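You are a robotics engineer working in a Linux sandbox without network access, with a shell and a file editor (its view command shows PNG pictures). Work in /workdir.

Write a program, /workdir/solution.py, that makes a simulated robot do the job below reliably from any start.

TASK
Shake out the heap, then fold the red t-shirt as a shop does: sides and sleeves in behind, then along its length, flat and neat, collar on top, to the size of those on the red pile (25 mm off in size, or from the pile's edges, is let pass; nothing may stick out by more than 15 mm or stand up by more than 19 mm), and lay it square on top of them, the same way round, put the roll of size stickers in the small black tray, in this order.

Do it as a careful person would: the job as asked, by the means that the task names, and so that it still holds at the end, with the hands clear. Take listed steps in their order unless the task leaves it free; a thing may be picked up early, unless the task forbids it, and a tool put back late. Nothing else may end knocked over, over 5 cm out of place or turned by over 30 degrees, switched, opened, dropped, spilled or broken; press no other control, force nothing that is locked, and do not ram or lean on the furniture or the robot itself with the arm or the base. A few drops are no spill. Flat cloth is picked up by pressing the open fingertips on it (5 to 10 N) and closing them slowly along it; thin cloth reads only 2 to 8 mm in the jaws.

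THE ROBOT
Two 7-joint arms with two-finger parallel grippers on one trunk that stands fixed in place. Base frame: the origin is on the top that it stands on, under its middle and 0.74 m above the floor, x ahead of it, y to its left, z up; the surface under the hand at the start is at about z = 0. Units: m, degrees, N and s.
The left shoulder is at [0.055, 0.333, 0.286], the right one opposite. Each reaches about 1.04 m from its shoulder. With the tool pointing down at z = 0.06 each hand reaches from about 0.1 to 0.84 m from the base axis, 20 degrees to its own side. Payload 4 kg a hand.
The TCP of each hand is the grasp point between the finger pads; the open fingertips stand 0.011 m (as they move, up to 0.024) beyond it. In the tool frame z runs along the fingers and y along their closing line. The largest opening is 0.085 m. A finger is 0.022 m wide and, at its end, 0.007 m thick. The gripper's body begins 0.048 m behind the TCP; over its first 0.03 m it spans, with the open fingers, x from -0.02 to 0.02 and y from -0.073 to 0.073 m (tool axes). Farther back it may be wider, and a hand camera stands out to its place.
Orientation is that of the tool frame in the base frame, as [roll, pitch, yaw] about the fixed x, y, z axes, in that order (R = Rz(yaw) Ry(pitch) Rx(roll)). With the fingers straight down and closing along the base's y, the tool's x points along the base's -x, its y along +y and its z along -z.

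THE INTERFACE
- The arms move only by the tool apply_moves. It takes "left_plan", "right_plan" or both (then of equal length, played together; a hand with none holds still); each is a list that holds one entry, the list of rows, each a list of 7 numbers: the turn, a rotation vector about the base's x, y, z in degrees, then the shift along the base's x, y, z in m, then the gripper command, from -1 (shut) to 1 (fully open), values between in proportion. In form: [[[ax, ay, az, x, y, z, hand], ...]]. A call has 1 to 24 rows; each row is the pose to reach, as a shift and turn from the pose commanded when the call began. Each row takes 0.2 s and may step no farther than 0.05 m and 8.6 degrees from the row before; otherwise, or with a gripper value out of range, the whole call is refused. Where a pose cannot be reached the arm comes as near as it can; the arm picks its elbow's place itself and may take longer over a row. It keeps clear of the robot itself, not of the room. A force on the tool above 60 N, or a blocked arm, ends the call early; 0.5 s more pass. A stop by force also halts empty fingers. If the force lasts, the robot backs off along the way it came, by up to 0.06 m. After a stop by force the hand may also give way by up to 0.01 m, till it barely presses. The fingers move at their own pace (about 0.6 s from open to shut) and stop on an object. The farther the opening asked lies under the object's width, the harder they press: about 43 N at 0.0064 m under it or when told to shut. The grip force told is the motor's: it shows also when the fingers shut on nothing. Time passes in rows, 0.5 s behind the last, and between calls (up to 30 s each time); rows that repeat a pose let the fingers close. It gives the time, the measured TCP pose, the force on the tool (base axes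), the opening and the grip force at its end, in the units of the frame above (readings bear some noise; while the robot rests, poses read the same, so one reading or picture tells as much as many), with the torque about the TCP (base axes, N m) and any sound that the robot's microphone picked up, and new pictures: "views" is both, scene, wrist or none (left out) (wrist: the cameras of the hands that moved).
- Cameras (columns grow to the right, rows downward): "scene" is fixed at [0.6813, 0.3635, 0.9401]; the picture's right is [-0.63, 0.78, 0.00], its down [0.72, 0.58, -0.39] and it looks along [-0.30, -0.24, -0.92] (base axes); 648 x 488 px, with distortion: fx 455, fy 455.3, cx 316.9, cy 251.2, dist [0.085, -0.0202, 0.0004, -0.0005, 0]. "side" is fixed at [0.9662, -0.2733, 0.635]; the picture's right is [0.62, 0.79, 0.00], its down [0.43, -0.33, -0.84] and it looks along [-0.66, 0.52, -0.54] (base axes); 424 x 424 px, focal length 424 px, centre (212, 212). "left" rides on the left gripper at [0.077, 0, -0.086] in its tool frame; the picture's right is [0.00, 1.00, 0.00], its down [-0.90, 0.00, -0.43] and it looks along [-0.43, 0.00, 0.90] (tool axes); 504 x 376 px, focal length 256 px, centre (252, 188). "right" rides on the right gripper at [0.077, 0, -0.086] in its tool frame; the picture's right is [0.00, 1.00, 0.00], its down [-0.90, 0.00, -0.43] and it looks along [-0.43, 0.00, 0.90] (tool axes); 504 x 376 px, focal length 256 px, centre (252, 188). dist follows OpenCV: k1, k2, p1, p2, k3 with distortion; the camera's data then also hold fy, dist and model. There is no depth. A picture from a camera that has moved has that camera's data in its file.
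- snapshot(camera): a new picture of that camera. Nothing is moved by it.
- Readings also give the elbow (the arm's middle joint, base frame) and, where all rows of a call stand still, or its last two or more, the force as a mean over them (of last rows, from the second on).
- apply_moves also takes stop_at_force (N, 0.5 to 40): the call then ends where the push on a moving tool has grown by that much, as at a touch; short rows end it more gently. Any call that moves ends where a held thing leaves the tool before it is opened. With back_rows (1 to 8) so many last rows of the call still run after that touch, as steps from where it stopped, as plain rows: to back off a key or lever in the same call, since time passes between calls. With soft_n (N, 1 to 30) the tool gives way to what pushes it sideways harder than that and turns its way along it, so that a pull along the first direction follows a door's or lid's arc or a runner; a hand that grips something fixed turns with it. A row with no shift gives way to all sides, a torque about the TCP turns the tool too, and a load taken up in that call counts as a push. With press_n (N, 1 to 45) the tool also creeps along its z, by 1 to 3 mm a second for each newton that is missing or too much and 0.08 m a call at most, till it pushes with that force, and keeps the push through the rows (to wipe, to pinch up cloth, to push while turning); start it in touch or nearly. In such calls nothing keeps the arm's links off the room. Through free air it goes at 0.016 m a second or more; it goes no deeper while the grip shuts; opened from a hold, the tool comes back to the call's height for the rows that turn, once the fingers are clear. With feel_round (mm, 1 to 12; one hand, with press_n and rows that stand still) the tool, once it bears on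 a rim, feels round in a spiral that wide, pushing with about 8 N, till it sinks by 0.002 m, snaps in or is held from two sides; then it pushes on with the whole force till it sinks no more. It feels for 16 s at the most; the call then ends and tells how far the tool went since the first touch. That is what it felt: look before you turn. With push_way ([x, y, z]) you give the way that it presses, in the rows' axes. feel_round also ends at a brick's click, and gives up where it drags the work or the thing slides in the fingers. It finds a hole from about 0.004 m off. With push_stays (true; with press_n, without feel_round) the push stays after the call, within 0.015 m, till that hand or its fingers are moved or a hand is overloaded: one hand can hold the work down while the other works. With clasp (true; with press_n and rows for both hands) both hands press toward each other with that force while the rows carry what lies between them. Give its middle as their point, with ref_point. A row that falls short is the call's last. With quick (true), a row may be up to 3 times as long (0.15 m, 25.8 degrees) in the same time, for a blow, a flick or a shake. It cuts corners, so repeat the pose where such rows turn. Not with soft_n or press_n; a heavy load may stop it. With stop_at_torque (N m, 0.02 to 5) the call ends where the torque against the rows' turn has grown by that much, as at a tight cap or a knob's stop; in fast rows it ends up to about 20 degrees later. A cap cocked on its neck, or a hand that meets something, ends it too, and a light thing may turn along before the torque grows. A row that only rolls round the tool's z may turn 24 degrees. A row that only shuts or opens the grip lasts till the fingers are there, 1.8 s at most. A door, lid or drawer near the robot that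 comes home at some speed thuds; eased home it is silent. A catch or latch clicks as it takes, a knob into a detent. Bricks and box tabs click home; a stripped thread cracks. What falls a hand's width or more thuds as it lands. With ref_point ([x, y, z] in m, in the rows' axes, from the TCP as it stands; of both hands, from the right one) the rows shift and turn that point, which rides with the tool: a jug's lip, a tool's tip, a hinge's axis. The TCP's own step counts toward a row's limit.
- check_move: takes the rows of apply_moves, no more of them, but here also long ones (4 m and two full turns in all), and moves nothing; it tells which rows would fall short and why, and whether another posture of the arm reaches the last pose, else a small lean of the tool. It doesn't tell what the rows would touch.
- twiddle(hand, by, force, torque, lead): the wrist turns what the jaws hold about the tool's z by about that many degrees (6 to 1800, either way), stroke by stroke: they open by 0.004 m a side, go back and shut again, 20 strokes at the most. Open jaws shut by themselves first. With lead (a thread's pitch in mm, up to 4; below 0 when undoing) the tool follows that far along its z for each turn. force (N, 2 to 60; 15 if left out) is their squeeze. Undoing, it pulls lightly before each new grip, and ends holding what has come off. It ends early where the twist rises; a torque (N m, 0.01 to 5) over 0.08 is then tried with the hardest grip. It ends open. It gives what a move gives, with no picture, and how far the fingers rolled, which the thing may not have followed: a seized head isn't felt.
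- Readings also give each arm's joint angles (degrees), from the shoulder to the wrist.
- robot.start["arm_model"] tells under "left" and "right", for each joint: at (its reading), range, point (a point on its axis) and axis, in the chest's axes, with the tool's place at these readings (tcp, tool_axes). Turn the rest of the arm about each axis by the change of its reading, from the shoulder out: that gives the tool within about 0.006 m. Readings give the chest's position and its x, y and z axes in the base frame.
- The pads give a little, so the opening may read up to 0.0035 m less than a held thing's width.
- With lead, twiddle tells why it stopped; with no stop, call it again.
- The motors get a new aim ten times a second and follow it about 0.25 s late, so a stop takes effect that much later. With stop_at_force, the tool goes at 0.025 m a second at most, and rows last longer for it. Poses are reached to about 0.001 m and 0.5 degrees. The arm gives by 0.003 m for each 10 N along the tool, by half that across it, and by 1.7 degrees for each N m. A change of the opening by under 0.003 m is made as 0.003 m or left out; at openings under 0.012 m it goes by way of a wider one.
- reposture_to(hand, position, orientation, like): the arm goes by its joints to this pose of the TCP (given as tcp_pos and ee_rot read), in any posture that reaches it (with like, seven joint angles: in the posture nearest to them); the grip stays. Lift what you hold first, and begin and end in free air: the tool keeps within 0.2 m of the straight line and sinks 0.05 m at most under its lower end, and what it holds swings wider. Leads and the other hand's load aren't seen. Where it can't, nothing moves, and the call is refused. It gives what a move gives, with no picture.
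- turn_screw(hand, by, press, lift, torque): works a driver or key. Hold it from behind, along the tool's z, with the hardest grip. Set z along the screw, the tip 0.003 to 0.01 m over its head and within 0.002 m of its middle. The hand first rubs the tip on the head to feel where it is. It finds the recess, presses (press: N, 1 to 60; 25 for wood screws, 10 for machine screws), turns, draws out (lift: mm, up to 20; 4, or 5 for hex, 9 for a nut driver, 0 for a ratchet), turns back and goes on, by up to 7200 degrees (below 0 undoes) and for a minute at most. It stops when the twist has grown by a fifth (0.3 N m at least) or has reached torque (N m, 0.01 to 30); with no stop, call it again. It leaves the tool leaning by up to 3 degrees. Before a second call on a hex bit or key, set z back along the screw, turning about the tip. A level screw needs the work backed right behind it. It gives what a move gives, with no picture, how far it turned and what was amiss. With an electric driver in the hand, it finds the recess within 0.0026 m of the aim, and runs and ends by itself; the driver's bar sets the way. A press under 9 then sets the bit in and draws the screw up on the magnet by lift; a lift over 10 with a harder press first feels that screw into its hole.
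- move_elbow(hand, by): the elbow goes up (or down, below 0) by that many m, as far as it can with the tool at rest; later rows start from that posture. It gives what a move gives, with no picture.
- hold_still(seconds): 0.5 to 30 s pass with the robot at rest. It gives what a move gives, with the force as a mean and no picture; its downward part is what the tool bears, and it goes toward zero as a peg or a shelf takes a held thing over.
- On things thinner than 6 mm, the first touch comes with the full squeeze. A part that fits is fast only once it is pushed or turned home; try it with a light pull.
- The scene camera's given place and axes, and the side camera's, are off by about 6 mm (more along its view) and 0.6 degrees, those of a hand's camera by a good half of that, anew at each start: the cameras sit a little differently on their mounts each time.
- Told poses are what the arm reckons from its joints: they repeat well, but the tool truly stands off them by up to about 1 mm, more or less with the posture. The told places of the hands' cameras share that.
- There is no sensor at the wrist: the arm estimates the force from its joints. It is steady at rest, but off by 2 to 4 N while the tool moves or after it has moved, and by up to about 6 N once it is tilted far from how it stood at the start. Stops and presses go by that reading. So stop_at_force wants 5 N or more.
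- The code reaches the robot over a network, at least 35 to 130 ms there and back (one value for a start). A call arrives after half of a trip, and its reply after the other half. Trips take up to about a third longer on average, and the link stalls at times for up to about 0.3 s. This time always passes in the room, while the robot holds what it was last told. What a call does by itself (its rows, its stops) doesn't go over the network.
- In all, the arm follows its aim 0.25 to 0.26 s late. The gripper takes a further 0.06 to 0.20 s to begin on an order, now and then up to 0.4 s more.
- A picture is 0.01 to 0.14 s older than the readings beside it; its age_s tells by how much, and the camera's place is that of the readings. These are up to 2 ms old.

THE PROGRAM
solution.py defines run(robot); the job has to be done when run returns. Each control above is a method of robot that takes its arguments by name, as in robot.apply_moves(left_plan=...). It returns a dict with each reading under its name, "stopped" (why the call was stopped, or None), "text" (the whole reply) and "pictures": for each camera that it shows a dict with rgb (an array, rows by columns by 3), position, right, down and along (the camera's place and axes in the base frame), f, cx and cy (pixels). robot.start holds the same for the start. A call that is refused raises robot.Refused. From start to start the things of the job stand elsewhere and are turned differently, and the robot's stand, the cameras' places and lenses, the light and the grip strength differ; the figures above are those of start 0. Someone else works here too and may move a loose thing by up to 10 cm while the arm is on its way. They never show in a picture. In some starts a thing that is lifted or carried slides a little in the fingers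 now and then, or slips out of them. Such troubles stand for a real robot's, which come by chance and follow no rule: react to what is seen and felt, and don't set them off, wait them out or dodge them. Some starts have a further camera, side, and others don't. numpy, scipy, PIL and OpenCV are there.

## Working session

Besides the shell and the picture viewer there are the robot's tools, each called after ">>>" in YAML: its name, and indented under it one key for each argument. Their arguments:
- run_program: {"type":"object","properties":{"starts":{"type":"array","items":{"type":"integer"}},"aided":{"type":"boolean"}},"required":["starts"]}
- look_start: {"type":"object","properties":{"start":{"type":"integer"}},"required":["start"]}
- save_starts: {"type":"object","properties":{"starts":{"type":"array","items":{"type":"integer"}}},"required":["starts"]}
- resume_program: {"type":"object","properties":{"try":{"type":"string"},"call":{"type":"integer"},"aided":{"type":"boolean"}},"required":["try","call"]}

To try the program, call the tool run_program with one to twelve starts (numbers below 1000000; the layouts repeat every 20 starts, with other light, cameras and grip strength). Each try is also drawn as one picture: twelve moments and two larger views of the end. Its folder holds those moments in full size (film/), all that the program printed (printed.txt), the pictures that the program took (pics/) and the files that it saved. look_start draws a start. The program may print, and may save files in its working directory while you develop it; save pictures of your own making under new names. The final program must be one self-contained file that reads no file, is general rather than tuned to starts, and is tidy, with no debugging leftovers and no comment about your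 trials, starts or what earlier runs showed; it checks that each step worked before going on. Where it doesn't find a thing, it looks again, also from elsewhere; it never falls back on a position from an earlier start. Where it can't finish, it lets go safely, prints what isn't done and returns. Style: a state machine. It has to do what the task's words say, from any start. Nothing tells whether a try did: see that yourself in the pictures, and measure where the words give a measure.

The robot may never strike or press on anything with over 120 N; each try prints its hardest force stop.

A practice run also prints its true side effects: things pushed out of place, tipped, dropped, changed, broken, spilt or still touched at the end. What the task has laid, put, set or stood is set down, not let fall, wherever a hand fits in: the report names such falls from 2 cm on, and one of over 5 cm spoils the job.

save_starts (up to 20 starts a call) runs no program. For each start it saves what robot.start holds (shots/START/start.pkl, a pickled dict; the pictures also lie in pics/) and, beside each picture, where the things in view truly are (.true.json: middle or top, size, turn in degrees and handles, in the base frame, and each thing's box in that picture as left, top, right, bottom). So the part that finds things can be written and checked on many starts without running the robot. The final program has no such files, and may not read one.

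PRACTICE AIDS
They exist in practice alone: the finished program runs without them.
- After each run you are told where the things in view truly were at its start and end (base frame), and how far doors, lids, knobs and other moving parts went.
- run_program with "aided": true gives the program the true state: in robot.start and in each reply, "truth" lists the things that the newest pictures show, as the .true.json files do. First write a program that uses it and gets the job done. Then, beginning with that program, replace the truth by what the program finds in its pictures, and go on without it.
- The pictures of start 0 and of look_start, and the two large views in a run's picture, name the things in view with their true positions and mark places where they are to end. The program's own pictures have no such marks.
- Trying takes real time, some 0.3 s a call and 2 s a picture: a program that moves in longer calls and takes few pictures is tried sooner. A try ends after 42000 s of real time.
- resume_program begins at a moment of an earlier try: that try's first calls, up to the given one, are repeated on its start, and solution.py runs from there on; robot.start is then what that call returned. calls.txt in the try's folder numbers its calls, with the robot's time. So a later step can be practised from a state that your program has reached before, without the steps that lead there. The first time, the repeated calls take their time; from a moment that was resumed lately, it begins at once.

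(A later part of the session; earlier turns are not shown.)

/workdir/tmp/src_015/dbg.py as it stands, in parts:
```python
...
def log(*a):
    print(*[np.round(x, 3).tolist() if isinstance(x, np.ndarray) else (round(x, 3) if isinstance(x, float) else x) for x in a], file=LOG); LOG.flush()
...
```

```bash
cd /workdir; for s in 40 41 45 47 48 49 50 54 56 57 59; do echo $s $(grep -h "^far fit" runs/015_start$s/log.txt | cut -c8-); done; for s in 40 41 45 49 54 57; do grep -h "^hem fold" runs/015_start$s/log.txt | cut -c1-200; done; python vis3.py 015 near 40 41 45 47 48 49 50 54 56 57 59
```

```text
40 [0.371, -0.217] 92.083 0.004 near edge [0.145, 0.136, 0.132, 0.128, 0.125, 0.123, 0.123, 0.123, 0.13]
41 [0.376, -0.123] 90.833 0.003 near edge [0.14, 0.131, 0.128, 0.124, 0.128, 0.127, 0.126, 0.135, 0.141]
45 [0.369, -0.034] 91.667 0.003 near edge [0.134, 0.129, 0.125, 0.123, 0.118, 0.121, 0.124, 0.127, 0.135]
47 [0.378, -0.099] 90.417 0.004 near edge [0.137, 0.131, 0.128, 0.128, 0.125, 0.124, 0.126, 0.136, 0.143]
48 [0.362, -0.194] 92.083 0.003 near edge [0.142, 0.134, 0.129, 0.127, 0.122, 0.123, 0.124, 0.124, 0.132]
49 [0.367, -0.13] 92.292 0.005 near edge [0.144, 0.146, 0.138, 0.13, 0.128, 0.13, 0.129, 0.129, 0.131]
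50 [0.365, -0.196] 91.667 0.004 near edge [0.134, 0.127, 0.128, 0.128, 0.126, 0.129, 0.13, 0.135, 0.143]
54 [0.351, -0.294] 91.458 0.005 near edge [0.138, 0.134, 0.132, 0.133, 0.138, 0.142, 0.142, 0.145, 0.148]
56 [0.348, -0.212] 89.375 0.003 near edge [0.119, 0.117, 0.118, 0.121, 0.122, 0.127, 0.126, 0.131, 0.14]
57 [0.372, -0.089] 93.958 0.004 near edge [0.136, 0.129, 0.121, 0.117, 0.117, 0.112, 0.11, 0.107, 0.107]
59 [0.362, -0.094] 90.208 0.004 near edge [0.124, 0.116, 0.111, 0.108, 0.113, 0.113, 0.113, 0.12, 0.13]
hem fold [0.353, 0.434] [0.144, 0.144, 0.139, 0.139, 0.141, 0.139, 0.139] [0.101, 0.098, 0.096, 0.096, 0.096, 0.096, 0.099] far [0.719, 0.462]
hem fold [0.353, 0.533] [0.135, 0.133, 0.133, 0.135, 0.138, 0.138, 0.133] [0.098, 0.098, 0.098, 0.098, 0.098, 0.098, 0.105] far [0.716, 0.55]
hem fold [0.351, 0.612] [0.147, 0.144, 0.142, 0.142, 0.139, 0.139, 0.139] [0.094, 0.091, 0.091, 0.091, 0.091, 0.093, 0.094] far [0.716, 0.635]
hem fold [0.346, 0.51] [0.146, 0.144, 0.141, 0.141, 0.139, 0.149] [0.082, 0.08, 0.077, 0.077, 0.077, 0.077, 0.111] far [0.717, 0.537]
hem fold [0.361, 0.36] [0.143, 0.14, 0.138, 0.135, 0.133, 0.13, 0.126] [0.1, 0.097, 0.097, 0.1, 0.1, 0.106, 0.105] far [0.666, 0.375]
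hem fold [0.346, 0.56] [0.145, 0.147, 0.147, 0.145, 0.145, 0.147, 0.147] [0.11, 0.107, 0.107, 0.105, 0.105, 0.105, 0.105] far [0.698, 0.586]
```

View /workdir/tmp/a.png

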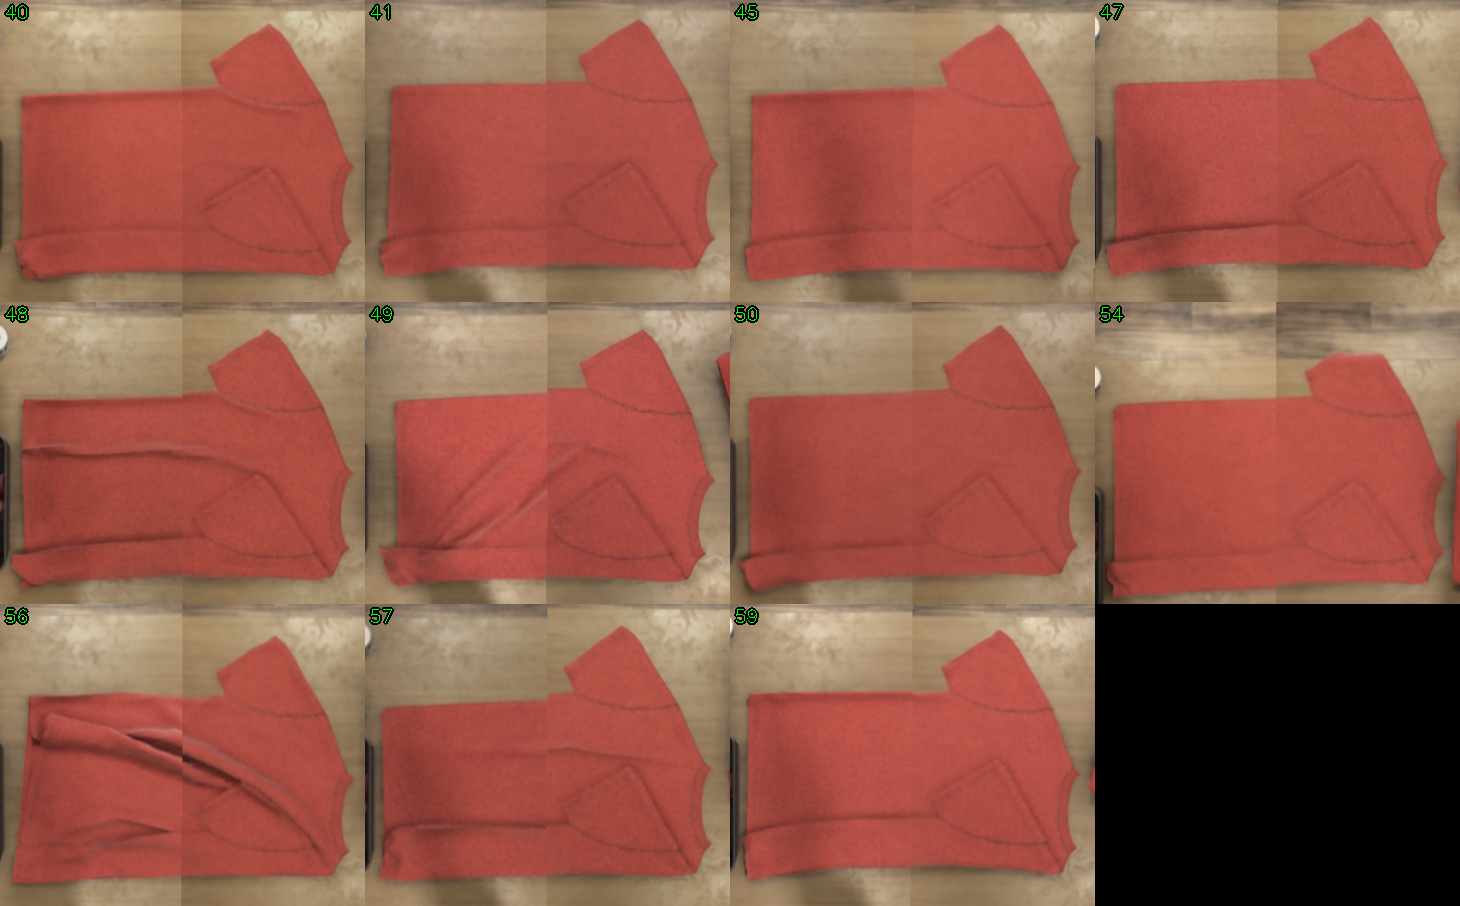

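```bash
cd /workdir; python - <<'E'
import re,glob
for f in sorted(glob.glob('runs/01[245]_*/log.txt')):
    t=open(f).read()
    if 'hem fold' not in t or '== fold_far' not in t: continue
    u=t[t.index('hem fold'):t.index('== fold_far')]
    W=lambda tag:['/'.join(re.findall(r"\], ([0-9.]+), -?\d+\)",l)) for l in u.split('\n') if l.startswith(tag+' t=')]
    F=[re.findall(r"\], (\[[^]]*\]), [0-9.]+, -?\d+\)",l) for l in u.split('\n') if l.startswith('hung t=')]
    print(f[5:16],'pin',W('pinched'),'hung',W('hung'),'laid',W('laid again'),*(F[0] if F else ''))
E
python vis3.py 015 strip 40 41 45 47 48 49 50 54 56 57 59
```

```text
012_start10 pin ['0.0073/0.0033'] hung ['0.0069/0.0033'] laid ['0.0069/0.0033'] [0.0, -0.8, -0.5] [0.0, 4.0, -1.2]
012_start13 pin ['0.0044/0.0037'] hung ['0.0044/0.0037'] laid ['0.0044/0.0037'] [-0.6, -1.1, -2.0] [0.5, 2.0, -0.7]
012_start15 pin ['0.0061/0.0032'] hung ['0.0055/0.0032'] laid ['0.0061/0.0032'] [-1.2, 0.4, -0.2] [-0.1, 0.4, -0.7]
012_start16 pin ['0.0076/0.0032'] hung ['0.0071/0.0032'] laid ['0.0076/0.0032'] [-0.6, -1.5, -0.3] [-1.2, 2.6, -1.1]
012_start18 pin ['0.0064/0.0032'] hung ['0.0056/0.0032'] laid ['0.0056/0.0032'] [-0.7, -0.3, -1.1] [-1.3, 2.2, -1.1]
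012_start4/ pin ['0.006/0.0028'] hung ['0.0044/0.0028'] laid ['0.0044/0.0028'] [2.6, -0.3, 0.9] [-0.1, 0.4, 0.2]
012_start5/ pin ['0.0062/0.0027'] hung ['0.0055/0.0027'] laid ['0.0059/0.0027'] [0.2, -1.2, -0.4] [-2.8, 1.3, -1.1]
012_start6/ pin ['0.0043/0.0032'] hung ['0.0043/0.0032'] laid ['0.0043/0.0032'] [-0.3, -0.7, -0.4] [-0.3, -1.9, -0.9]
014_start24 pin ['0.0067/0.0033'] hung ['0.0063/0.0033'] laid ['0.0063/0.0033'] [-0.6, -1.3, -0.6] [2.9, -0.7, 0.8]
014_start25 pin ['0.0067/0.0031'] hung ['0.006/0.0031'] laid ['0.0065/0.0031'] [0.1, -2.4, -0.5] [1.0, 1.2, -1.4]
014_start26 pin ['0.0056/0.0028'] hung ['0.0056/0.0028'] laid ['0.0056/0.0028'] [-1.1, -2.5, -2.8] [-1.0, 1.5, -1.1]
014_start31 pin ['0.0067/0.0028'] hung ['0.0048/0.0028'] laid ['0.0048/0.0028'] [0.6, 0.0, -0.7] [0.6, 0.8, 0.6]
014_start32 pin ['0.0048/0.0032'] hung ['0.0043/0.0032'] laid ['0.0043/0.0032'] [-1.5, -0.1, -1.9] [0.2, 1.4, -0.9]
014_start33 pin ['0.0044/0.0032'] hung ['0.0044/0.0032'] laid ['0.0044/0.0032'] [0.0, -1.2, -1.4] [-2.6, 0.8, -0.8]
014_start34 pin ['0.0068/0.0036'] hung ['0.0065/0.0032'] laid ['0.0065/0.0036'] [-0.2, -1.4, -1.8] [2.0, 1.2, -0.7]
014_start35 pin ['0.0043/0.0031'] hung ['0.0043/0.0031'] laid ['0.0043/0.0031'] [0.6, -0.8, 0.0] [-0.2, 2.2, -0.3]
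014_start38 pin ['0.0049/0.0027'] hung ['0.0049/0.0027'] laid ['0.0049/0.0027'] [0.7, -0.9, -1.2] [0.9, 0.5, -2.2]
015_start40 pin ['0.0061/0.0027'] hung ['0.0053/0.0027'] laid ['0.0057/0.0027'] [0.1, -0.7, 0.4] [-0.9, 1.2, -0.9]
015_start41 pin ['0.0051/0.0031'] hung ['0.0051/0.0031'] laid ['0.0051/0.0031'] [2.8, -2.7, -1.5] [0.3, 2.9, 0.8]
015_start45 pin ['0.0065/0.0031'] hung ['0.0048/0.0031'] laid ['0.0048/0.0031'] [-0.3, -0.6, -5.3] [0.4, -1.2, -5.5]
015_start47 pin ['0.0071/0.0027'] hung ['0.0068/0.0027'] laid ['0.0068/0.0027'] [2.2, -2.6, -1.4] [0.1, 1.1, -1.3]
015_start48 pin ['0.0048/0.0028'] hung ['0.004/0.0028'] laid ['0.004/0.0028'] [-0.4, -2.5, 0.6] [0.5, 1.7, 1.3]
015_start49 pin ['0.0076/0.0036'] hung ['0.0073/0.0036'] laid ['0.0073/0.0036'] [1.8, -1.7, 1.6] [-0.1, 0.9, -1.1]
015_start50 pin ['0.008/0.0032'] hung ['0.0077/0.0032'] laid ['0.0077/0.0032'] [0.5, -1.2, 1.1] [0.3, 1.6, 1.4]
015_start54 pin ['0.0044/0.0031'] hung ['0.0044/0.0031'] laid ['0.0044/0.0031'] [-2.3, -1.7, -0.6] [1.0, -0.9, -1.1]
015_start56 pin ['0.0039/0.0028'] hung ['0.0023/0.0028'] laid ['0.0023/0.0028'] [0.2, -3.1, 0.9] [1.7, 0.3, -1.4]
015_start57 pin ['0.0043/0.0031'] hung ['0.004/0.0031'] laid ['0.004/0.0031'] [-0.3, 1.7, 1.4] [-1.0, 0.7, -1.8]
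015_start59 pin ['0.0048/0.0037'] hung ['0.0044/0.0037'] laid ['0.0044/0.0037'] [0.7, -0.3, -3.3] [1.6, 0.8, -2.2]
```

View /workdir/tmp/a.png

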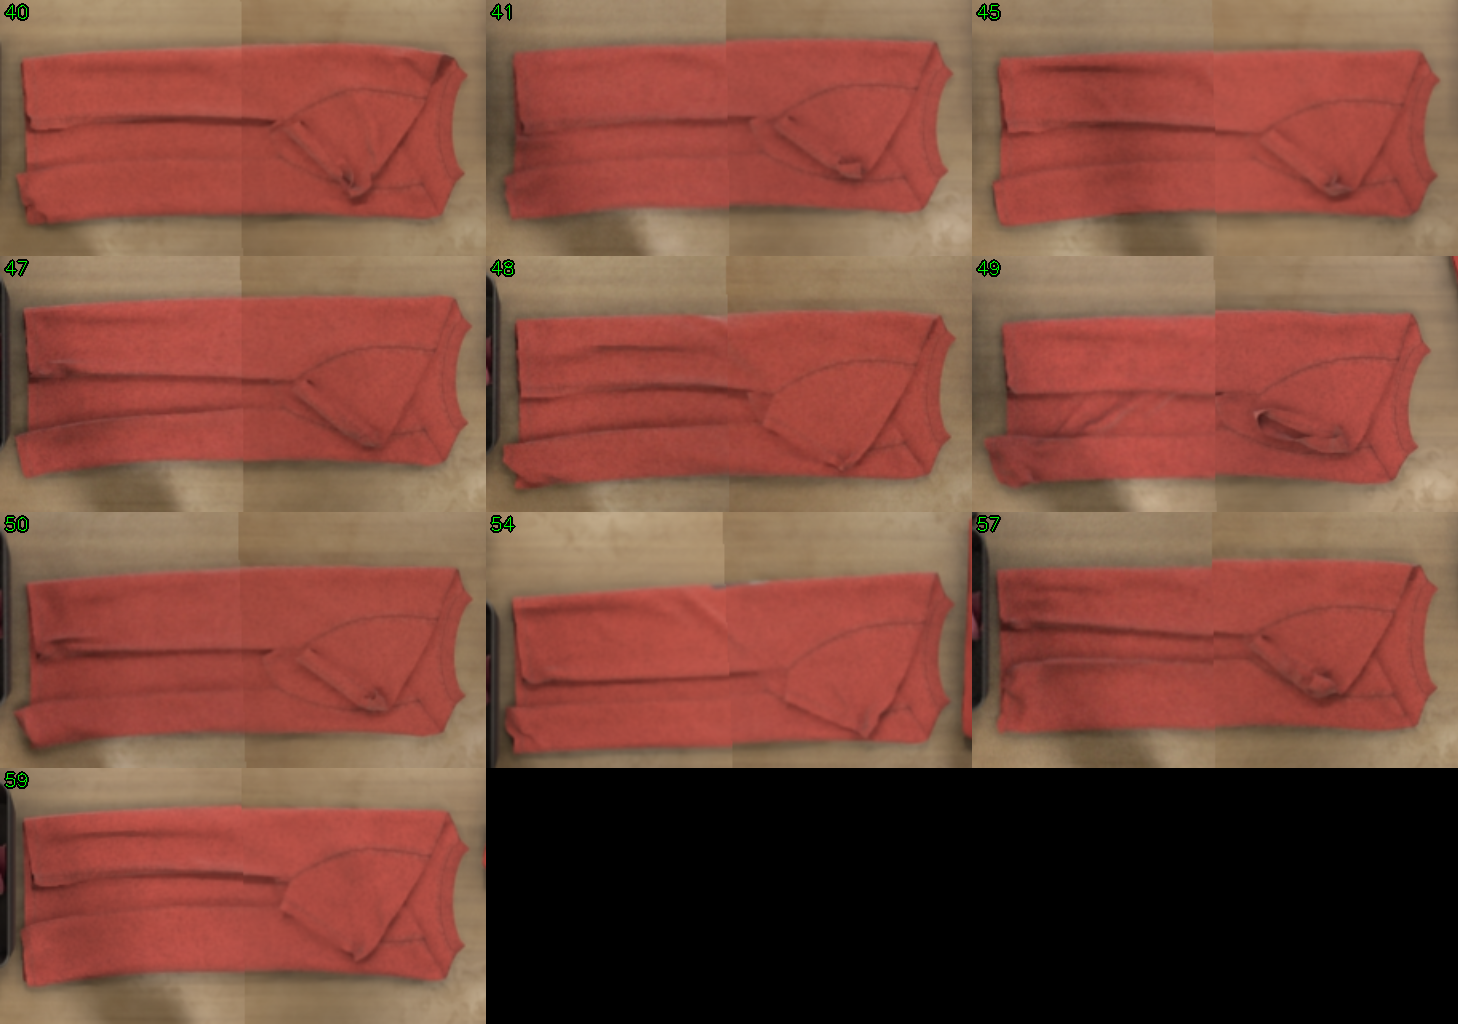

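```bash
cd /workdir; wc -l src/*.py; cat src/70_fold.py
```

```text
  203 src/10_motion.py
  192 src/20_vision.py
   96 src/30_things.py
   94 src/40_cloth.py
  236 src/50_job.py
   99 src/55_small.py
  172 src/60_shake.py
  151 src/70_fold.py
   81 src/75_length.py
   98 src/80_stack.py
   50 src/90_run.py
   39 src/dbg.py
 1511 total

    # ---- folding the sides in

    def near_line(self):
        """Where the side nearest to the robot is to be folded."""
        return float(np.clip(self.table_edge - 0.53, 0.225, 0.26))

    def collar_line(self):
        """Where the collar is to lie: the hem clear of the basket, with room for the fingers between shoulders and pile."""
        middle, y = self.near_line() + self.half_width(), self.pile_side() + 0.05

        def room(y):
            shoulders = self.pile.distance([[middle + across, y + 0.02] for across in (-0.107, 0.107)])
            return min(shoulders, self.pile.distance([[middle + across, y] for across in (-0.076, 0.0, 0.076)]) + 0.03)

        while y > self.pile_side() - 0.1 and room(y - 0.001) > (0.035 if y > self.basket[1] - HEM[0] - 0.028 else 0.07):
            y -= 0.001
        return y

    def turn_over(self):
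        """Lift by shoulder and hem, so that the sleeve drops behind, and draw the shirt onto its front."""
        near, span, y = 0.37, 0.618, self.collar_line() + SHOULDER_GRIP

        def station(x, z, slack=0.0, ahead=0.0):
            return {'left': to([x - ahead, y + span - slack / 2, z + 0.08], 90), 'right': to([x, y + slack / 2, z], self.shoulder_yaw)}

        right, left = self.arms.tip('right'), self.arms.tip('left')
        inward = 0.02 * unit(above(left - right, 0))
        self.lift([{'left': to(above(left - inward, 0.22)), 'right': to(above(right + inward, 0.2))},
                   station(self.table_edge - 0.15, 0.58, 0.03), station(self.table_edge - 0.1, 0.6)], 0.35, 'left', 'take_shoulder')
        show(self.arms, 'tent')
        if 'again' in VARIANT: self.move({VARIANT.pop('again'): to(gap=0.03, rows=3)}); raise Trouble('test', 'start_over')
        if VARIANT.get('stop') == 'tent': return 'done'
        far = self.table_edge + 0.04
        self.swing([station(far - 0.1, 0.53), station(far - 0.14, 0.6), station(far, 0.57)], 0.5)
        self.carry_on([station(far, self.table_edge - near - 0.02), station(near + 0.08, 0.05, ahead=0.02),
                       station(near + 0.03, 0.014, ahead=0.02), station(near, 0.008, ahead=0.02)], 0.24)
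        show(self.arms, 'on its front')
        self.move({'left': [to([near + 0.02, y + span, 0.07]), to([near + VARIANT.get('corner', 0.04), y + span, 0.016])]}, 0.15)
        self.let_go(['left'])
        self.frame = Box([near + self.half_width() - 0.01, y - SHOULDER_GRIP], [0, 1], 0, 0)
        return 'fold_near'

    def fold_near(self):
        """Take the hem where it is folded, let the near side hang straight, and lay the fold down taut."""
        frame, outward = self.frame, normal(self.frame.way)
        view, = self.look(left=[self.lifted('left'), peer('left', frame.at(0.6, -0.02), 0.52, 180)])
        cloth = Cloth([view], self.bench())
        end = Box(frame.at(HEM[0] - 0.1, 0.0), frame.way, 0.2, 2 * self.half_width())
        side, hem = end.edge(cloth.mask, cloth.seen, 1, 1, 0.08), end.edge(cloth.mask, cloth.seen, 0, 1, 0.06)
        show(self.arms, 'corner over')
        if len(side) < 8 or cloth.shows_print():
            raise Trouble('the shirt does not lie on its front', 'start_over')
        if VARIANT.get('stop') == 'near': return 'done'
        down = np.median(hem[-8:, 1]) if len(hem) >= 8 else end.length / 2   # the basket may hide the hem
        corner = end.at(down - VARIANT.get('fromhem', 0.022), np.median(side[-6:, 1]))
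        log('hem fold', corner, side[::4, 1], hem[::4, 1], 'far', cloth.tip(frame.way - outward))
        self.take_edges({'left': corner}, {'left': -outward}, VARIANT.get('hemdepth', 0.04), VARIANT.get('hemtilt', 9), 0.003, {'left': 90})
        near, (left, right) = self.near_line(), (self.arms.tip(h) for h in HANDS)
        span, hang = np.linalg.norm(left - right) + VARIANT.get('taut', 0.022), right[0] + 0.29

        def station(x, z):
            return {'left': to([x, right[1] + span, z], 90), 'right': to([x, right[1], z])}

        self.lift([station(right[0] + 0.08, 0.09), station(hang, 0.3)], 0.3, 'right')
        self.swing([station(hang - 0.01, 0.27), station(hang, 0.31)] * 2, 0.4)
        show(self.arms, 'hung')
        self.carry_on([station(near + 0.075, 0.05), station(near + 0.025, 0.014), station(near, 0.008)], 0.2)
        show(self.arms, 'laid again')
        self.let_go({h: outward for h in HANDS})
        show(self.arms, 'let go')
        self.frame = Box([near + self.half_width() - 0.01, frame.middle[1]], frame.way, 0, 0)
        return 'fold_far'

    def see_shirt(self, across=-0.08):
        """Look at the whole length of the shirt."""
        ways = {h: [self.lifted(h), to(above(self.frame.at(0.35 + 0.24 * SIDE[h], across), 0.42), 270 * SIDE[h], WIDE)] for h in HANDS}
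        return Cloth(self.look(**ways), self.bench())

    def pull_sleeve_in(self, over):
        """Draw the far sleeve, which hangs over the table's edge by so much, onto the table."""
        across = CUFF_TOP[1] - over - 0.025
        place = self.frame.at(np.interp(across, [SEAM[1], CUFF_TOP[1]], [SEAM[0], CUFF_TOP[0]]) + 0.04, -across)
        yaw, lean = stance('right', above(place, 0.003), heading(self.frame.way))
        self.move({'right': to(above(place, 0.2), yaw, 0.03, lean)}, FAST)
        self.pinch({'right': (place, yaw, lean)}, 0.03)
        pull = (over + 0.025) * normal(self.frame.way)
        self.move({'right': [to(above(place + 0.4 * pull, 0.03)), to(above(place + pull, 0.016))]}, 0.15)
        self.let_go(['right'])

    def take_far_side(self, cloth, way, cuff):
        """Look at the far corners of hem and cuff from close by and pinch them. Gives the tip of the cuff."""
        inward = normal(way)
        corner = cloth.tip(way - inward, self.frame.at(HEM[0], -HEM[1]), 0.07)
        tip = cloth.tip(-inward - 0.3 * way, cuff, 0.18)
        if corner is None or tip is None:
            raise Trouble('the far corners are not seen')
        aim = {'left': (corner - 0.02 * way, heading(inward), 90), 'right': (tip, heading(way), None)}
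        aim = {h: (p, *stance(h, above(p, 0.003), closing, usual)) for h, (p, closing, usual) in aim.items()}
        left, right = (Cloth([view], self.bench()) for view in self.look(**{h: to(above(p, 0.15), yaw, WIDE, lean) for h, (p, yaw, lean) in aim.items()}))
        side = Box(corner - 0.05 * way, way, 0.1, 0.0)
        edge, tip = side.edge(left.mask, left.seen, 1, -1, 0.03), right.tip(-inward - 0.3 * way, tip, 0.04)
        if tip is None or len(edge) < 8:
            raise Trouble('the far corners have moved')
        log('far grips', 'tip', tip, 'cuff', cuff, 'corner', corner, edge[::4, 1])
        self.take_edges({'left': side.at(0.032, -np.median(edge[-8:, 1]))}, {'left': inward}, VARIANT.get('fardepth', 0.032), VARIANT.get('fartilt', 10), 0.002, {'left': 90})
        for deeper in (0.0, 0.008):
            self.pinch({'right': (tip + 0.003 * way + (CUFF_GRIP + deeper) * inward, *aim['right'][1:])}, 0.03)
            if self.holds('right'):
                return tip
            self.let_go(['right'])
        self.let_go({'left': -inward})
        raise Trouble('the cuff cannot be pinched')

    def fold_far(self):
        """Fold the far side and its sleeve over onto the back, and smooth the cuff down."""
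        cloth, half = self.see_shirt(), self.half_width()
        show(self.arms, 'near folded')
        shape = np.vstack([trace(NECK[:3], 1), trace(NECK + [SEAM, CUFF_TOP, CUFF_LOW, ARMPIT, HEM, (HEM[0], 0.0)], -1)])
        frame, miss = cloth.fit(shape, self.frame, 0.06, 10)
        edge = Box(frame.at(0.36, 0), frame.way, 0.7, 2 * half).edge(cloth.mask, cloth.seen, 1, 1, 0.09)
        log('far fit', frame.middle, heading(frame.way), miss, 'near edge', edge[::3, 1])
        if miss > 0.012 or len(edge) < 10:
            raise Trouble('the shirt does not lie flat', 'start_over')
        slope, offset = np.polyfit(edge[:, 0] + 0.36, edge[:, 1], 1)
        strip = Box(frame.at(0, offset - half), along(heading(frame.way) + np.degrees(slope)), 0, 0)
        self.frame, inward = frame, normal(strip.way)
        cuff = frame.at(CUFF_TOP[0], -CUFF_TOP[1])
        over = cuff[0] - self.table_edge
        if over > 0.004:
            if cloth.tip(-inward)[0] > self.table_edge - 0.015:
                self.pull_sleeve_in(over)
                cloth = self.see_shirt()
            show(self.arms, 'pulled in')
        tip = self.take_far_side(cloth, strip.way, cuff)
        flat = {'left': self.arms.tip('left')[:2], 'right': (cuff if over > 0.004 else tip) + CUFF_GRIP * inward}
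        stations = [{} for _ in ARCH]
        for hand, line, taken_up in (('left', half - VARIANT.get('taper', 0.013), 0.004), ('right', half, VARIANT.get('taken', 0.05) + 0.01 * (over > 0.004))):
            down, across = strip.local(flat[hand])
            flap = -line - across - taken_up
            for station, (share, up) in zip(stations, ARCH):
                station[hand] = to(above(strip.at(down, share * flap - line), 0.018 + up * flap))
        self.lift(stations, 0.2)
        show(self.arms, 'far over')
        cuff = self.arms.tip('right')[:2]
        self.let_go({h: inward for h in HANDS})
        self.move({'right': [to(above(cuff + on * inward, z), gap=0.016, rows=2)
                             for on, z in ((-0.04, 0.06), (-0.04, 0.019), (0.015, 0.019), (0.03, 0.07))]}, 0.15)
        show(self.arms, 'swept')
        self.frame = strip
        return 'fold_length'
```

```bash
cd /workdir; cat src/50_job.py; cat src/90_run.py; cat src/dbg.py
```

```text
# ---------------------------------------------------------------- the job

FAST = 0.5
LAST_START = 480        # after so many seconds the shirt is not begun anew
AFRESH = ('start_over', 'gather', 'shake', 'take_off')
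WAY_OUT = {'survey': 'done', 'find_things': 'done', 'clear_roll': 'leave', 'clear_tray': 'give_up', 'return_tray': 'leave',
           'stow_roll': 'leave', 'check_roll': 'leave', 'give_up': 'leave', 'leave': 'done'}   # when a state fails for good
JOBS = {'shirt': 'the shirt does not lie folded on the pile', 'roll': 'the roll of stickers is not in the tray'}
CUFF_GRIP = 0.016       # how far from its tip a cuff is held
ROLL_GRIP = 0.009       # how high the fingertips stand when they take the roll
DIAGONAL = 0.745        # how far apart the hands hold a cuff and the opposite corner of the hem
SHOULDER_GRIP = 0.05    # how far down from the collar's peaks a shoulder is held
KNUCKLE = 0.03          # how far a finger's pad has to stay from the pile
APART = {'left': np.array([-10.0, 0.0]), 'right': np.array([14.0, 0.0])}   # leans that keep the wrists apart
ARCH = ((-0.7, 0.35), (0.0, 0.7), (0.65, 0.45), (1.0, 0.0))   # a flap's way over its fold line, in flap lengths


class Trouble(Exception):
    """A step did not work. It names the state to go on with, unless the same one is to be tried again."""

    def __init__(self, what, state=None):
        super().__init__(what)
        self.state = state


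def peer(hand, spot, height, yaw):
    """The waypoint that aims a hand's camera at a spot, from as nearly above it as the arm reaches."""
    outward = unit(np.asarray(spot)[:2] - SHOULDER[hand][:2])
    for back in np.arange(0.0, 0.5, 0.01):
        lean = -12 * along(yaw) + np.degrees(np.arctan2(back, height)) * outward
        p = above(np.asarray(spot)[:2] - back * outward, height) + tool_rotation(yaw, lean).apply([-0.077, 0, 0.086 + TIP])
        if reaches(hand, p, lean[None])[0]:
            return to(p, yaw, WIDE, lean)
    return to(above(spot, height - 0.12), yaw, WIDE)


def stance(hand, p, closing, usual=None, wanted=(0.0, 0.0), tilt=0.0):
    """Yaw and lean at p that close the fingers as nearly along this heading as the reach allows.

    Both fingertips are level, unless the tool is to tilt that way.
    """
    usual = 160 * SIDE[hand] if usual is None else usual
    options = []
    for twist in range(-90, 91, 5):
        yaw = wrap(closing - 90, usual, 180) + twist
        for less in np.arange(0, tilt + 1, 3):
            tilted = (tilt - less) * along(closing + twist)
            lean = least_lean(hand, p, tilted + along(yaw) * (along(yaw) @ wanted), along(yaw))
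            if lean is not None and 45 <= yaw * SIDE[hand] <= 285 and abs(wrist_roll(hand, p, yaw, lean)) < 166:
                aside = lean - tilted
                cost = abs(twist) + 2 * less + 0.9 * np.linalg.norm(aside - wanted) + 3 * max(0, np.linalg.norm(aside) - 28)
                options.append((cost, yaw, lean))
    if not options:
        raise Trouble('a place is out of reach')
    return min(options, key=lambda option: option[0])[1:]


class Job:
    """The state machine: each state is a method that gives the name of the next."""

    def __init__(self, robot):
        self.robot, self.arms = robot, Arms(robot)
        self.move = self.arms.move
        self.pile = self.basket = self.table_edge = self.tray_home = None
        self.roll = self.tray = None   # where they were last seen or left
        self.frame = None           # where the flat shirt lies: the middle of its collar and the way to its hem
        self.packet = None          # where the folded shirt lies
        self.corner = None          # where a corner lies that the shirt is to be lifted by, and the way it points
        self.hand_over = False      # whether the corner in the left hand belongs in the right one
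        self.overhang = 0.0         # how far the lower shirts of the pile stick out
        self.hem = None             # where the hem is to be drawn back to
        self.shoulder_yaw = None
        self.stacked = False
        self.setbacks = Counter()
        self.undone = dict(JOBS)

    # ---- looking

    def views(self, hands, hide_pile=True):
        """The newest pictures of these hands, blind to the other arm and to the pile."""
        views = []
        for hand in hands:
            view = View(self.arms.reply['pictures'][hand], self.arms.width(hand))
            other = HANDS[hand == 'left']
            p, turn = self.arms.tcp(other)
            wrist = p + turn.apply([0, 0, -0.31])
            view.hide(p + turn.apply([[0, 0, 0], [0, 0.04, -0.07], [0, -0.04, -0.07], [0.07, 0, -0.1]]), 0.045)
            view.hide([p + turn.apply([0, 0, -0.1]), wrist], 0.06)
            view.hide(np.linspace(wrist, self.arms.reply[other + '_elbow'], 5), 0.06)
            views.append(self.without_pile(view) if hide_pile else view)
        return views

    def without_pile(self, view):
        view.hide([above(c, z) for c in self.pile.corners(0.008) for z in (0, PILE_TOP)])
        return view

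    def look(self, hide_pile=True, **ways):
        """Move hands to where they see well, and take their pictures."""
        ways = {h: (w if isinstance(w, list) else [w]) + [to()] for h, w in ways.items()}
        self.move(ways, FAST, views='wrist')
        if self.arms.reply['stopped']:
            raise Trouble('an arm was stopped on its way')
        if any(h not in (self.arms.reply.get('pictures') or {}) for h in ways):
            self.move({h: to() for h in ways}, views='wrist')
        views = self.views(list(ways), hide_pile)
        for hand in ways:
            self.arms.keep_elbow_up(hand)
        return views

    def bench(self):
        """The part of the table where the shirt may lie."""
        return (GRID_X > 0.125) & (GRID_X < self.table_edge - 0.004) & (GRID_Y < self.basket[1] + 0.01)

    def pile_side(self):
        return self.pile.corners()[:, 1].max()

    # ---- handling cloth

    def holds(self, hand):
        return self.arms.gap[hand] == 0 and 0.0012 < self.arms.width(hand) < 0.016

    def holder(self):
        return next((hand for hand in HANDS if self.holds(hand)), None)

    def pinch(self, grips, gap, z=0.003, anchors=None, force=7):
        """Press the open fingertips on the cloth and shut them along it. grips: hand -> (place, yaw, lean).

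        With an anchor way, the finger on that side stays where it is and the other comes to it.
        """
        short = 0.013 * (gap / WIDE) ** 2
        self.move({h: to(above(p, z + 0.045), yaw, gap, lean) for h, (p, yaw, lean) in grips.items()}, FAST)
        tips = {h: above(p, z + 0.004) + short * tool_rotation(yaw, lean).apply([0, 0, 1]) for h, (p, yaw, lean) in grips.items()}
        self.move({h: to(tips[h], lean=grips[h][2]) for h in grips}, 0.15)
        ways = {}
        for hand, (_, yaw, lean) in grips.items():
            closing, state = tool_rotation(yaw, lean).apply([0, 1, 0])[:2], self.arms.state(hand)
            drift = (unit(closing) @ anchors[hand]) * gap / 2 if anchors else 0.0
            shut = state[:3] + above(drift * closing, 0) - short * above(np.radians(lean), 0)
            ways[hand] = [to(rows=3), to(shut, gap=0.0, lean=state[4:6], rows=5), to()]
        self.move(ways, press_n=force)
        show(self.arms, 'pinched')

    def take_edges(self, edges, inward, depth, tilt, least, usual=None, leans=None, outside=0.016):
        """Scoop up all layers at these points of an edge, and try again where the jaws hold less than least.

        The tool tilts so that the outer finger runs on the table and pushes the edge up against the inner one.
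        """
        empty = list(edges)
        for deeper, steeper in ((0.0, 0), (0.008, 5), (0.016, 2)):
            gap, slope = depth + deeper + outside, tilt + min(steeper, tilt)
            z = max(0.006, gap / 2 * np.sin(np.radians(slope)) + 0.001)
            places = {h: edges[h] + (depth + deeper - gap / 2) * inward[h] for h in empty}
            grips = {h: (p, *stance(h, above(p, z), heading(inward[h]), (usual or {}).get(h), (leans or {}).get(h, (0.0, 0.0)), slope))
                     for h, p in places.items()}
            log('edge grips', *[(h, np.round(p, 3).tolist(), round(y), np.round(l).tolist()) for h, (p, y, l) in grips.items()], gap)
            self.move({h: to(above(p, np.clip(self.arms.tip(h)[2], 0.07, 0.14)), yaw, gap, lean - inward[h] * (lean @ inward[h]))
                       for h, (p, yaw, lean) in grips.items()}, FAST)
            self.pinch(grips, gap, z, inward)
            empty = [h for h in empty if self.arms.width(h) < least or not self.holds(h)]
            if not empty:
                return
            self.let_go({h: -inward[h] for h in empty}, depth + deeper)
        self.let_go({h: -inward[h] for h in edges if h not in empty})
        raise Trouble('the edge of the cloth cannot be pinched')

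    def carry(self, stations, speed, **options):
        """Move the cloth with both hands. False if it has slipped or the move was stopped."""
        there = self.move({h: [station[h] for station in stations] for h in HANDS}, speed, within=0.06, **options)
        return (there or 'stop_at_force' in options) and all(self.holds(h) for h in HANDS)

    def carry_on(self, stations, speed, **options):
        if not self.carry(stations, speed, **options):
            raise Trouble('the cloth has slipped from the fingers', 'start_over')

    def swing(self, stations, speed):
        """Shake the cloth with both hands. If an arm does not keep up, go to the last station slowly."""
        if not self.carry(stations, speed):
            self.carry_on(stations[-1:], 0.2)

    def lift(self, stations, speed, keeper=None, state=None):
        """Take the cloth up. If it slips, lay it back where it was and let go, with all hands but the keeper."""
        homes = {h: self.arms.state(h) for h in HANDS}
        if self.carry(stations, speed):
            return
        if keeper and not self.holds(keeper):
            raise Trouble('the cloth has slipped from the fingers', 'start_over')
        self.move({h: [to(s[:3] + [0, 0, up], s[3], lean=s[4:6]) for up in (0.05, 0.008)] for h, s in homes.items() if self.holds(h)})
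        self.let_go([h for h in HANDS if h != keeper])
        raise Trouble('the cloth has slipped from the fingers', state)

    def let_go(self, hands, gap=0.025, rise=0.07):
        """Open the fingers a little and lift them off. Given a way for each hand, only the finger on that side moves."""
        ways = {}
        for hand in hands:
            state = self.arms.state(hand)
            way = above(hands[hand], 0) if isinstance(hands, dict) else np.zeros(3)
            ways[hand] = [to(state[:3] + share * gap * way + [0, 0, up], gap=gap, lean=state[4:6], rows=2)
                          for share, up in ((0.5, 0.0), (0.5, 0.0), (0.65, 0.02), (0.65, rise))]
        self.move(ways)

    def lifted(self, hand, z=0.2):
        return to(above(self.arms.tip(hand), max(z, self.arms.tip(hand)[2])))

    # ---- the table and the things on it

    def survey(self):
        for hand in ('right', 'left'):
            self.arms.unwind(hand, np.array([0.42, 0.3 * SIDE[hand], 0.40, 180 * SIDE[hand], 0, 0]))
        return 'find_things'

    def find_things(self):
        for x, y in ((0.5, 0.32), (0.42, 0.24), (0.58, 0.44)):
            left, right = self.look(left=peer('left', [x, y], 0.62, 180), right=peer('right', [x, y - 0.64], 0.62, -180), hide_pile=False)
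            tray, pile = find_tray(left), find_print(right.plan(PILE_TOP))
            if tray is None or pile is None:
                continue
            left, right = self.look(left=peer('left', tray.middle + [0.02, 0.08], 0.56, 270),
                                    right=peer('right', pile.middle, 0.585, -270), hide_pile=False)
            tray, self.pile, self.table_edge = find_tray(left), find_pile(right), find_table_edge(left)
            self.basket = None if tray is None else find_basket(left, tray)
            if all(thing is not None for thing in (tray, self.pile, self.basket, self.table_edge)):
                log('found', tray.middle, self.pile.middle, heading(self.pile.way), self.pile.length, self.pile.width, self.basket, self.table_edge)
                self.roll, self.tray = np.array([self.table_edge - 0.12, self.basket[1] - 0.17]), tray.middle
                return 'clear_roll'
        raise Trouble('the pile, the tray or the basket is not found')

    def seek(self, finder, near):
        """Find a small thing with the left camera: from over where it was, then from round about."""
        for shift, height in (((0, 0), 0.33), ((-0.05, -0.08), 0.5), ((0, 0.12), 0.5), ((-0.1, -0.3), 0.55)):
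            view, = self.look(left=peer('left', np.asarray(near) + shift - [0.03, 0], height, 180))
            found = finder(view)
            if found is not None:
                return found
        return None

    # ---- ending

    def give_up(self):
        """Lay down what is held, and put the tray back if its place is free."""
        if self.pile is None or self.basket is None or self.table_edge is None:
            return 'done'
        if self.keep_one_hold():
            self.lay_down(self.holder())
        if self.tray_home is None:
            return 'leave'
        view, = self.look(left=peer('left', self.tray_home.middle, 0.5, 180))
        covered = Cloth([view], self.bench()).mask & polygon(self.tray_home.corners(0.03))
        return 'leave' if covered.any() else 'return_tray'

    def leave(self):
        self.move({h: self.lifted(h, 0.25) for h in HANDS}, FAST)
        return 'done'

    def after(self, state, trouble):
        """The state to go on with when this one has not worked."""
        print(f'Setback in {state}: {trouble}.')
        log('TROUBLE', str(trouble))
        self.setbacks[state] += 1
        following = getattr(trouble, 'state', None) or state
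        if state in WAY_OUT:
            return following if self.setbacks[state] < 4 else WAY_OUT[state]
        if self.setbacks[state] % 3 == 0 and following not in AFRESH:
            following = 'start_over'
        late = self.arms.reply['clock'] > LAST_START and following in AFRESH
        if VARIANT.get('late', 1e9) < self.arms.reply['clock'] and following in AFRESH: late = True
        return 'give_up' if late or sum(self.setbacks.values()) > 20 else following


def run(robot):
    VARIANT.update(VARIANTS.get(round(robot.start['left_tcp_pos'][0], 4), DEFAULT))
    job, state = Job(robot), 'survey'
    state = restore(job) or state
    while state != 'done':
        log('==', state)
        remember(job, state)
        try:
            state = getattr(job, state)()
        except (Trouble, robot.Refused) as trouble:
            state = job.after(state, trouble)
    print('Not done: ' + '; '.join(job.undone.values()) + '.' if job.undone else 'Done.')


VARIANT = {}
DEFAULT = {'late': 280}


import time
LOG = open('log.txt', 'w')
T0 = time.time()
def log(*a):
    print(*[np.round(x, 3).tolist() if isinstance(x, np.ndarray) else (round(x, 3) if isinstance(x, float) else x) for x in a], file=LOG); LOG.flush()
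def show(arms, tag=''):
    L = arms.reply
    log(tag, 't=%.1f real=%.0f' % (L['clock'], time.time() - T0), *[(h[0], np.round(arms.tip(h), 3).tolist(), L[h+'_force'], L[h+'_grip_width'], round(L[h+'_joint angles'][2])) for h in HANDS], L.get('stopped') or '')
    for t in L.get('truth', []) or []:
        if t.get('name') == 'red t-shirt': log('    ', t['own_corners'], 'neck', t['neck'], 'top', t['top_z'], 'open', t['lies_open'])

_move = Arms.move
def _logged(self, ways, *a, **k):
    ok = _move(self, ways, *a, **k)
    odd = [l[:200] for l in self.reply['text'].split('\n') if l and ':' not in l[:24] and 'joints allow' not in l]
    if not ok or (odd and 'press_n' not in k): log('  ! move', ok, list(ways), 't=%.1f' % self.reply['clock'], self.reply['stopped'], odd[:3], *([] if ok else [self.reply[h + '_joint angles'] for h in ways]))
    return ok
Arms.move = _logged

import pickle, base64
RESUME = None
def remember(job, state):
    d = {k: (('box', vars(v)) if isinstance(v, Box) else v) for k, v in vars(job).items() if k not in ('robot', 'arms', 'move', 'seen')}
    with open('states.txt', 'a') as f:
        print(state, job.arms.reply['clock'], base64.b64encode(pickle.dumps((state, d, dict(job.arms.gap), dict(VARIANT)))).decode(), file=f)
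def restore(job):
    if RESUME is None: return None
    state, d, gap, variant = pickle.loads(base64.b64decode(RESUME[0]))
    for k, v in d.items(): setattr(job, k, Box(**v[1]) if isinstance(v, tuple) and isinstance(v[0], str) and v[0] == 'box' else v)
    job.arms.gap.update(gap); VARIANT.clear(); VARIANT.update(variant); VARIANT.update(RESUME[1])
    return state

def scan(job, spots, tag, yaw=None, floor=0.0):
    for shift in (-0.06, 0.0, 0.06):
        d = np.array([0, shift]) if yaw is None else np.array([shift, 0])
        job.move({h: [peer(h, p + d, 0.36 + floor, yaw or 180 * SIDE[h]), to()] for h, p in spots.items()}, FAST, views='wrist')
        log('scan', tag, *[(h, np.round(job.arms.reply['pictures'][h]['position'], 4).tolist()) for h in spots])
```

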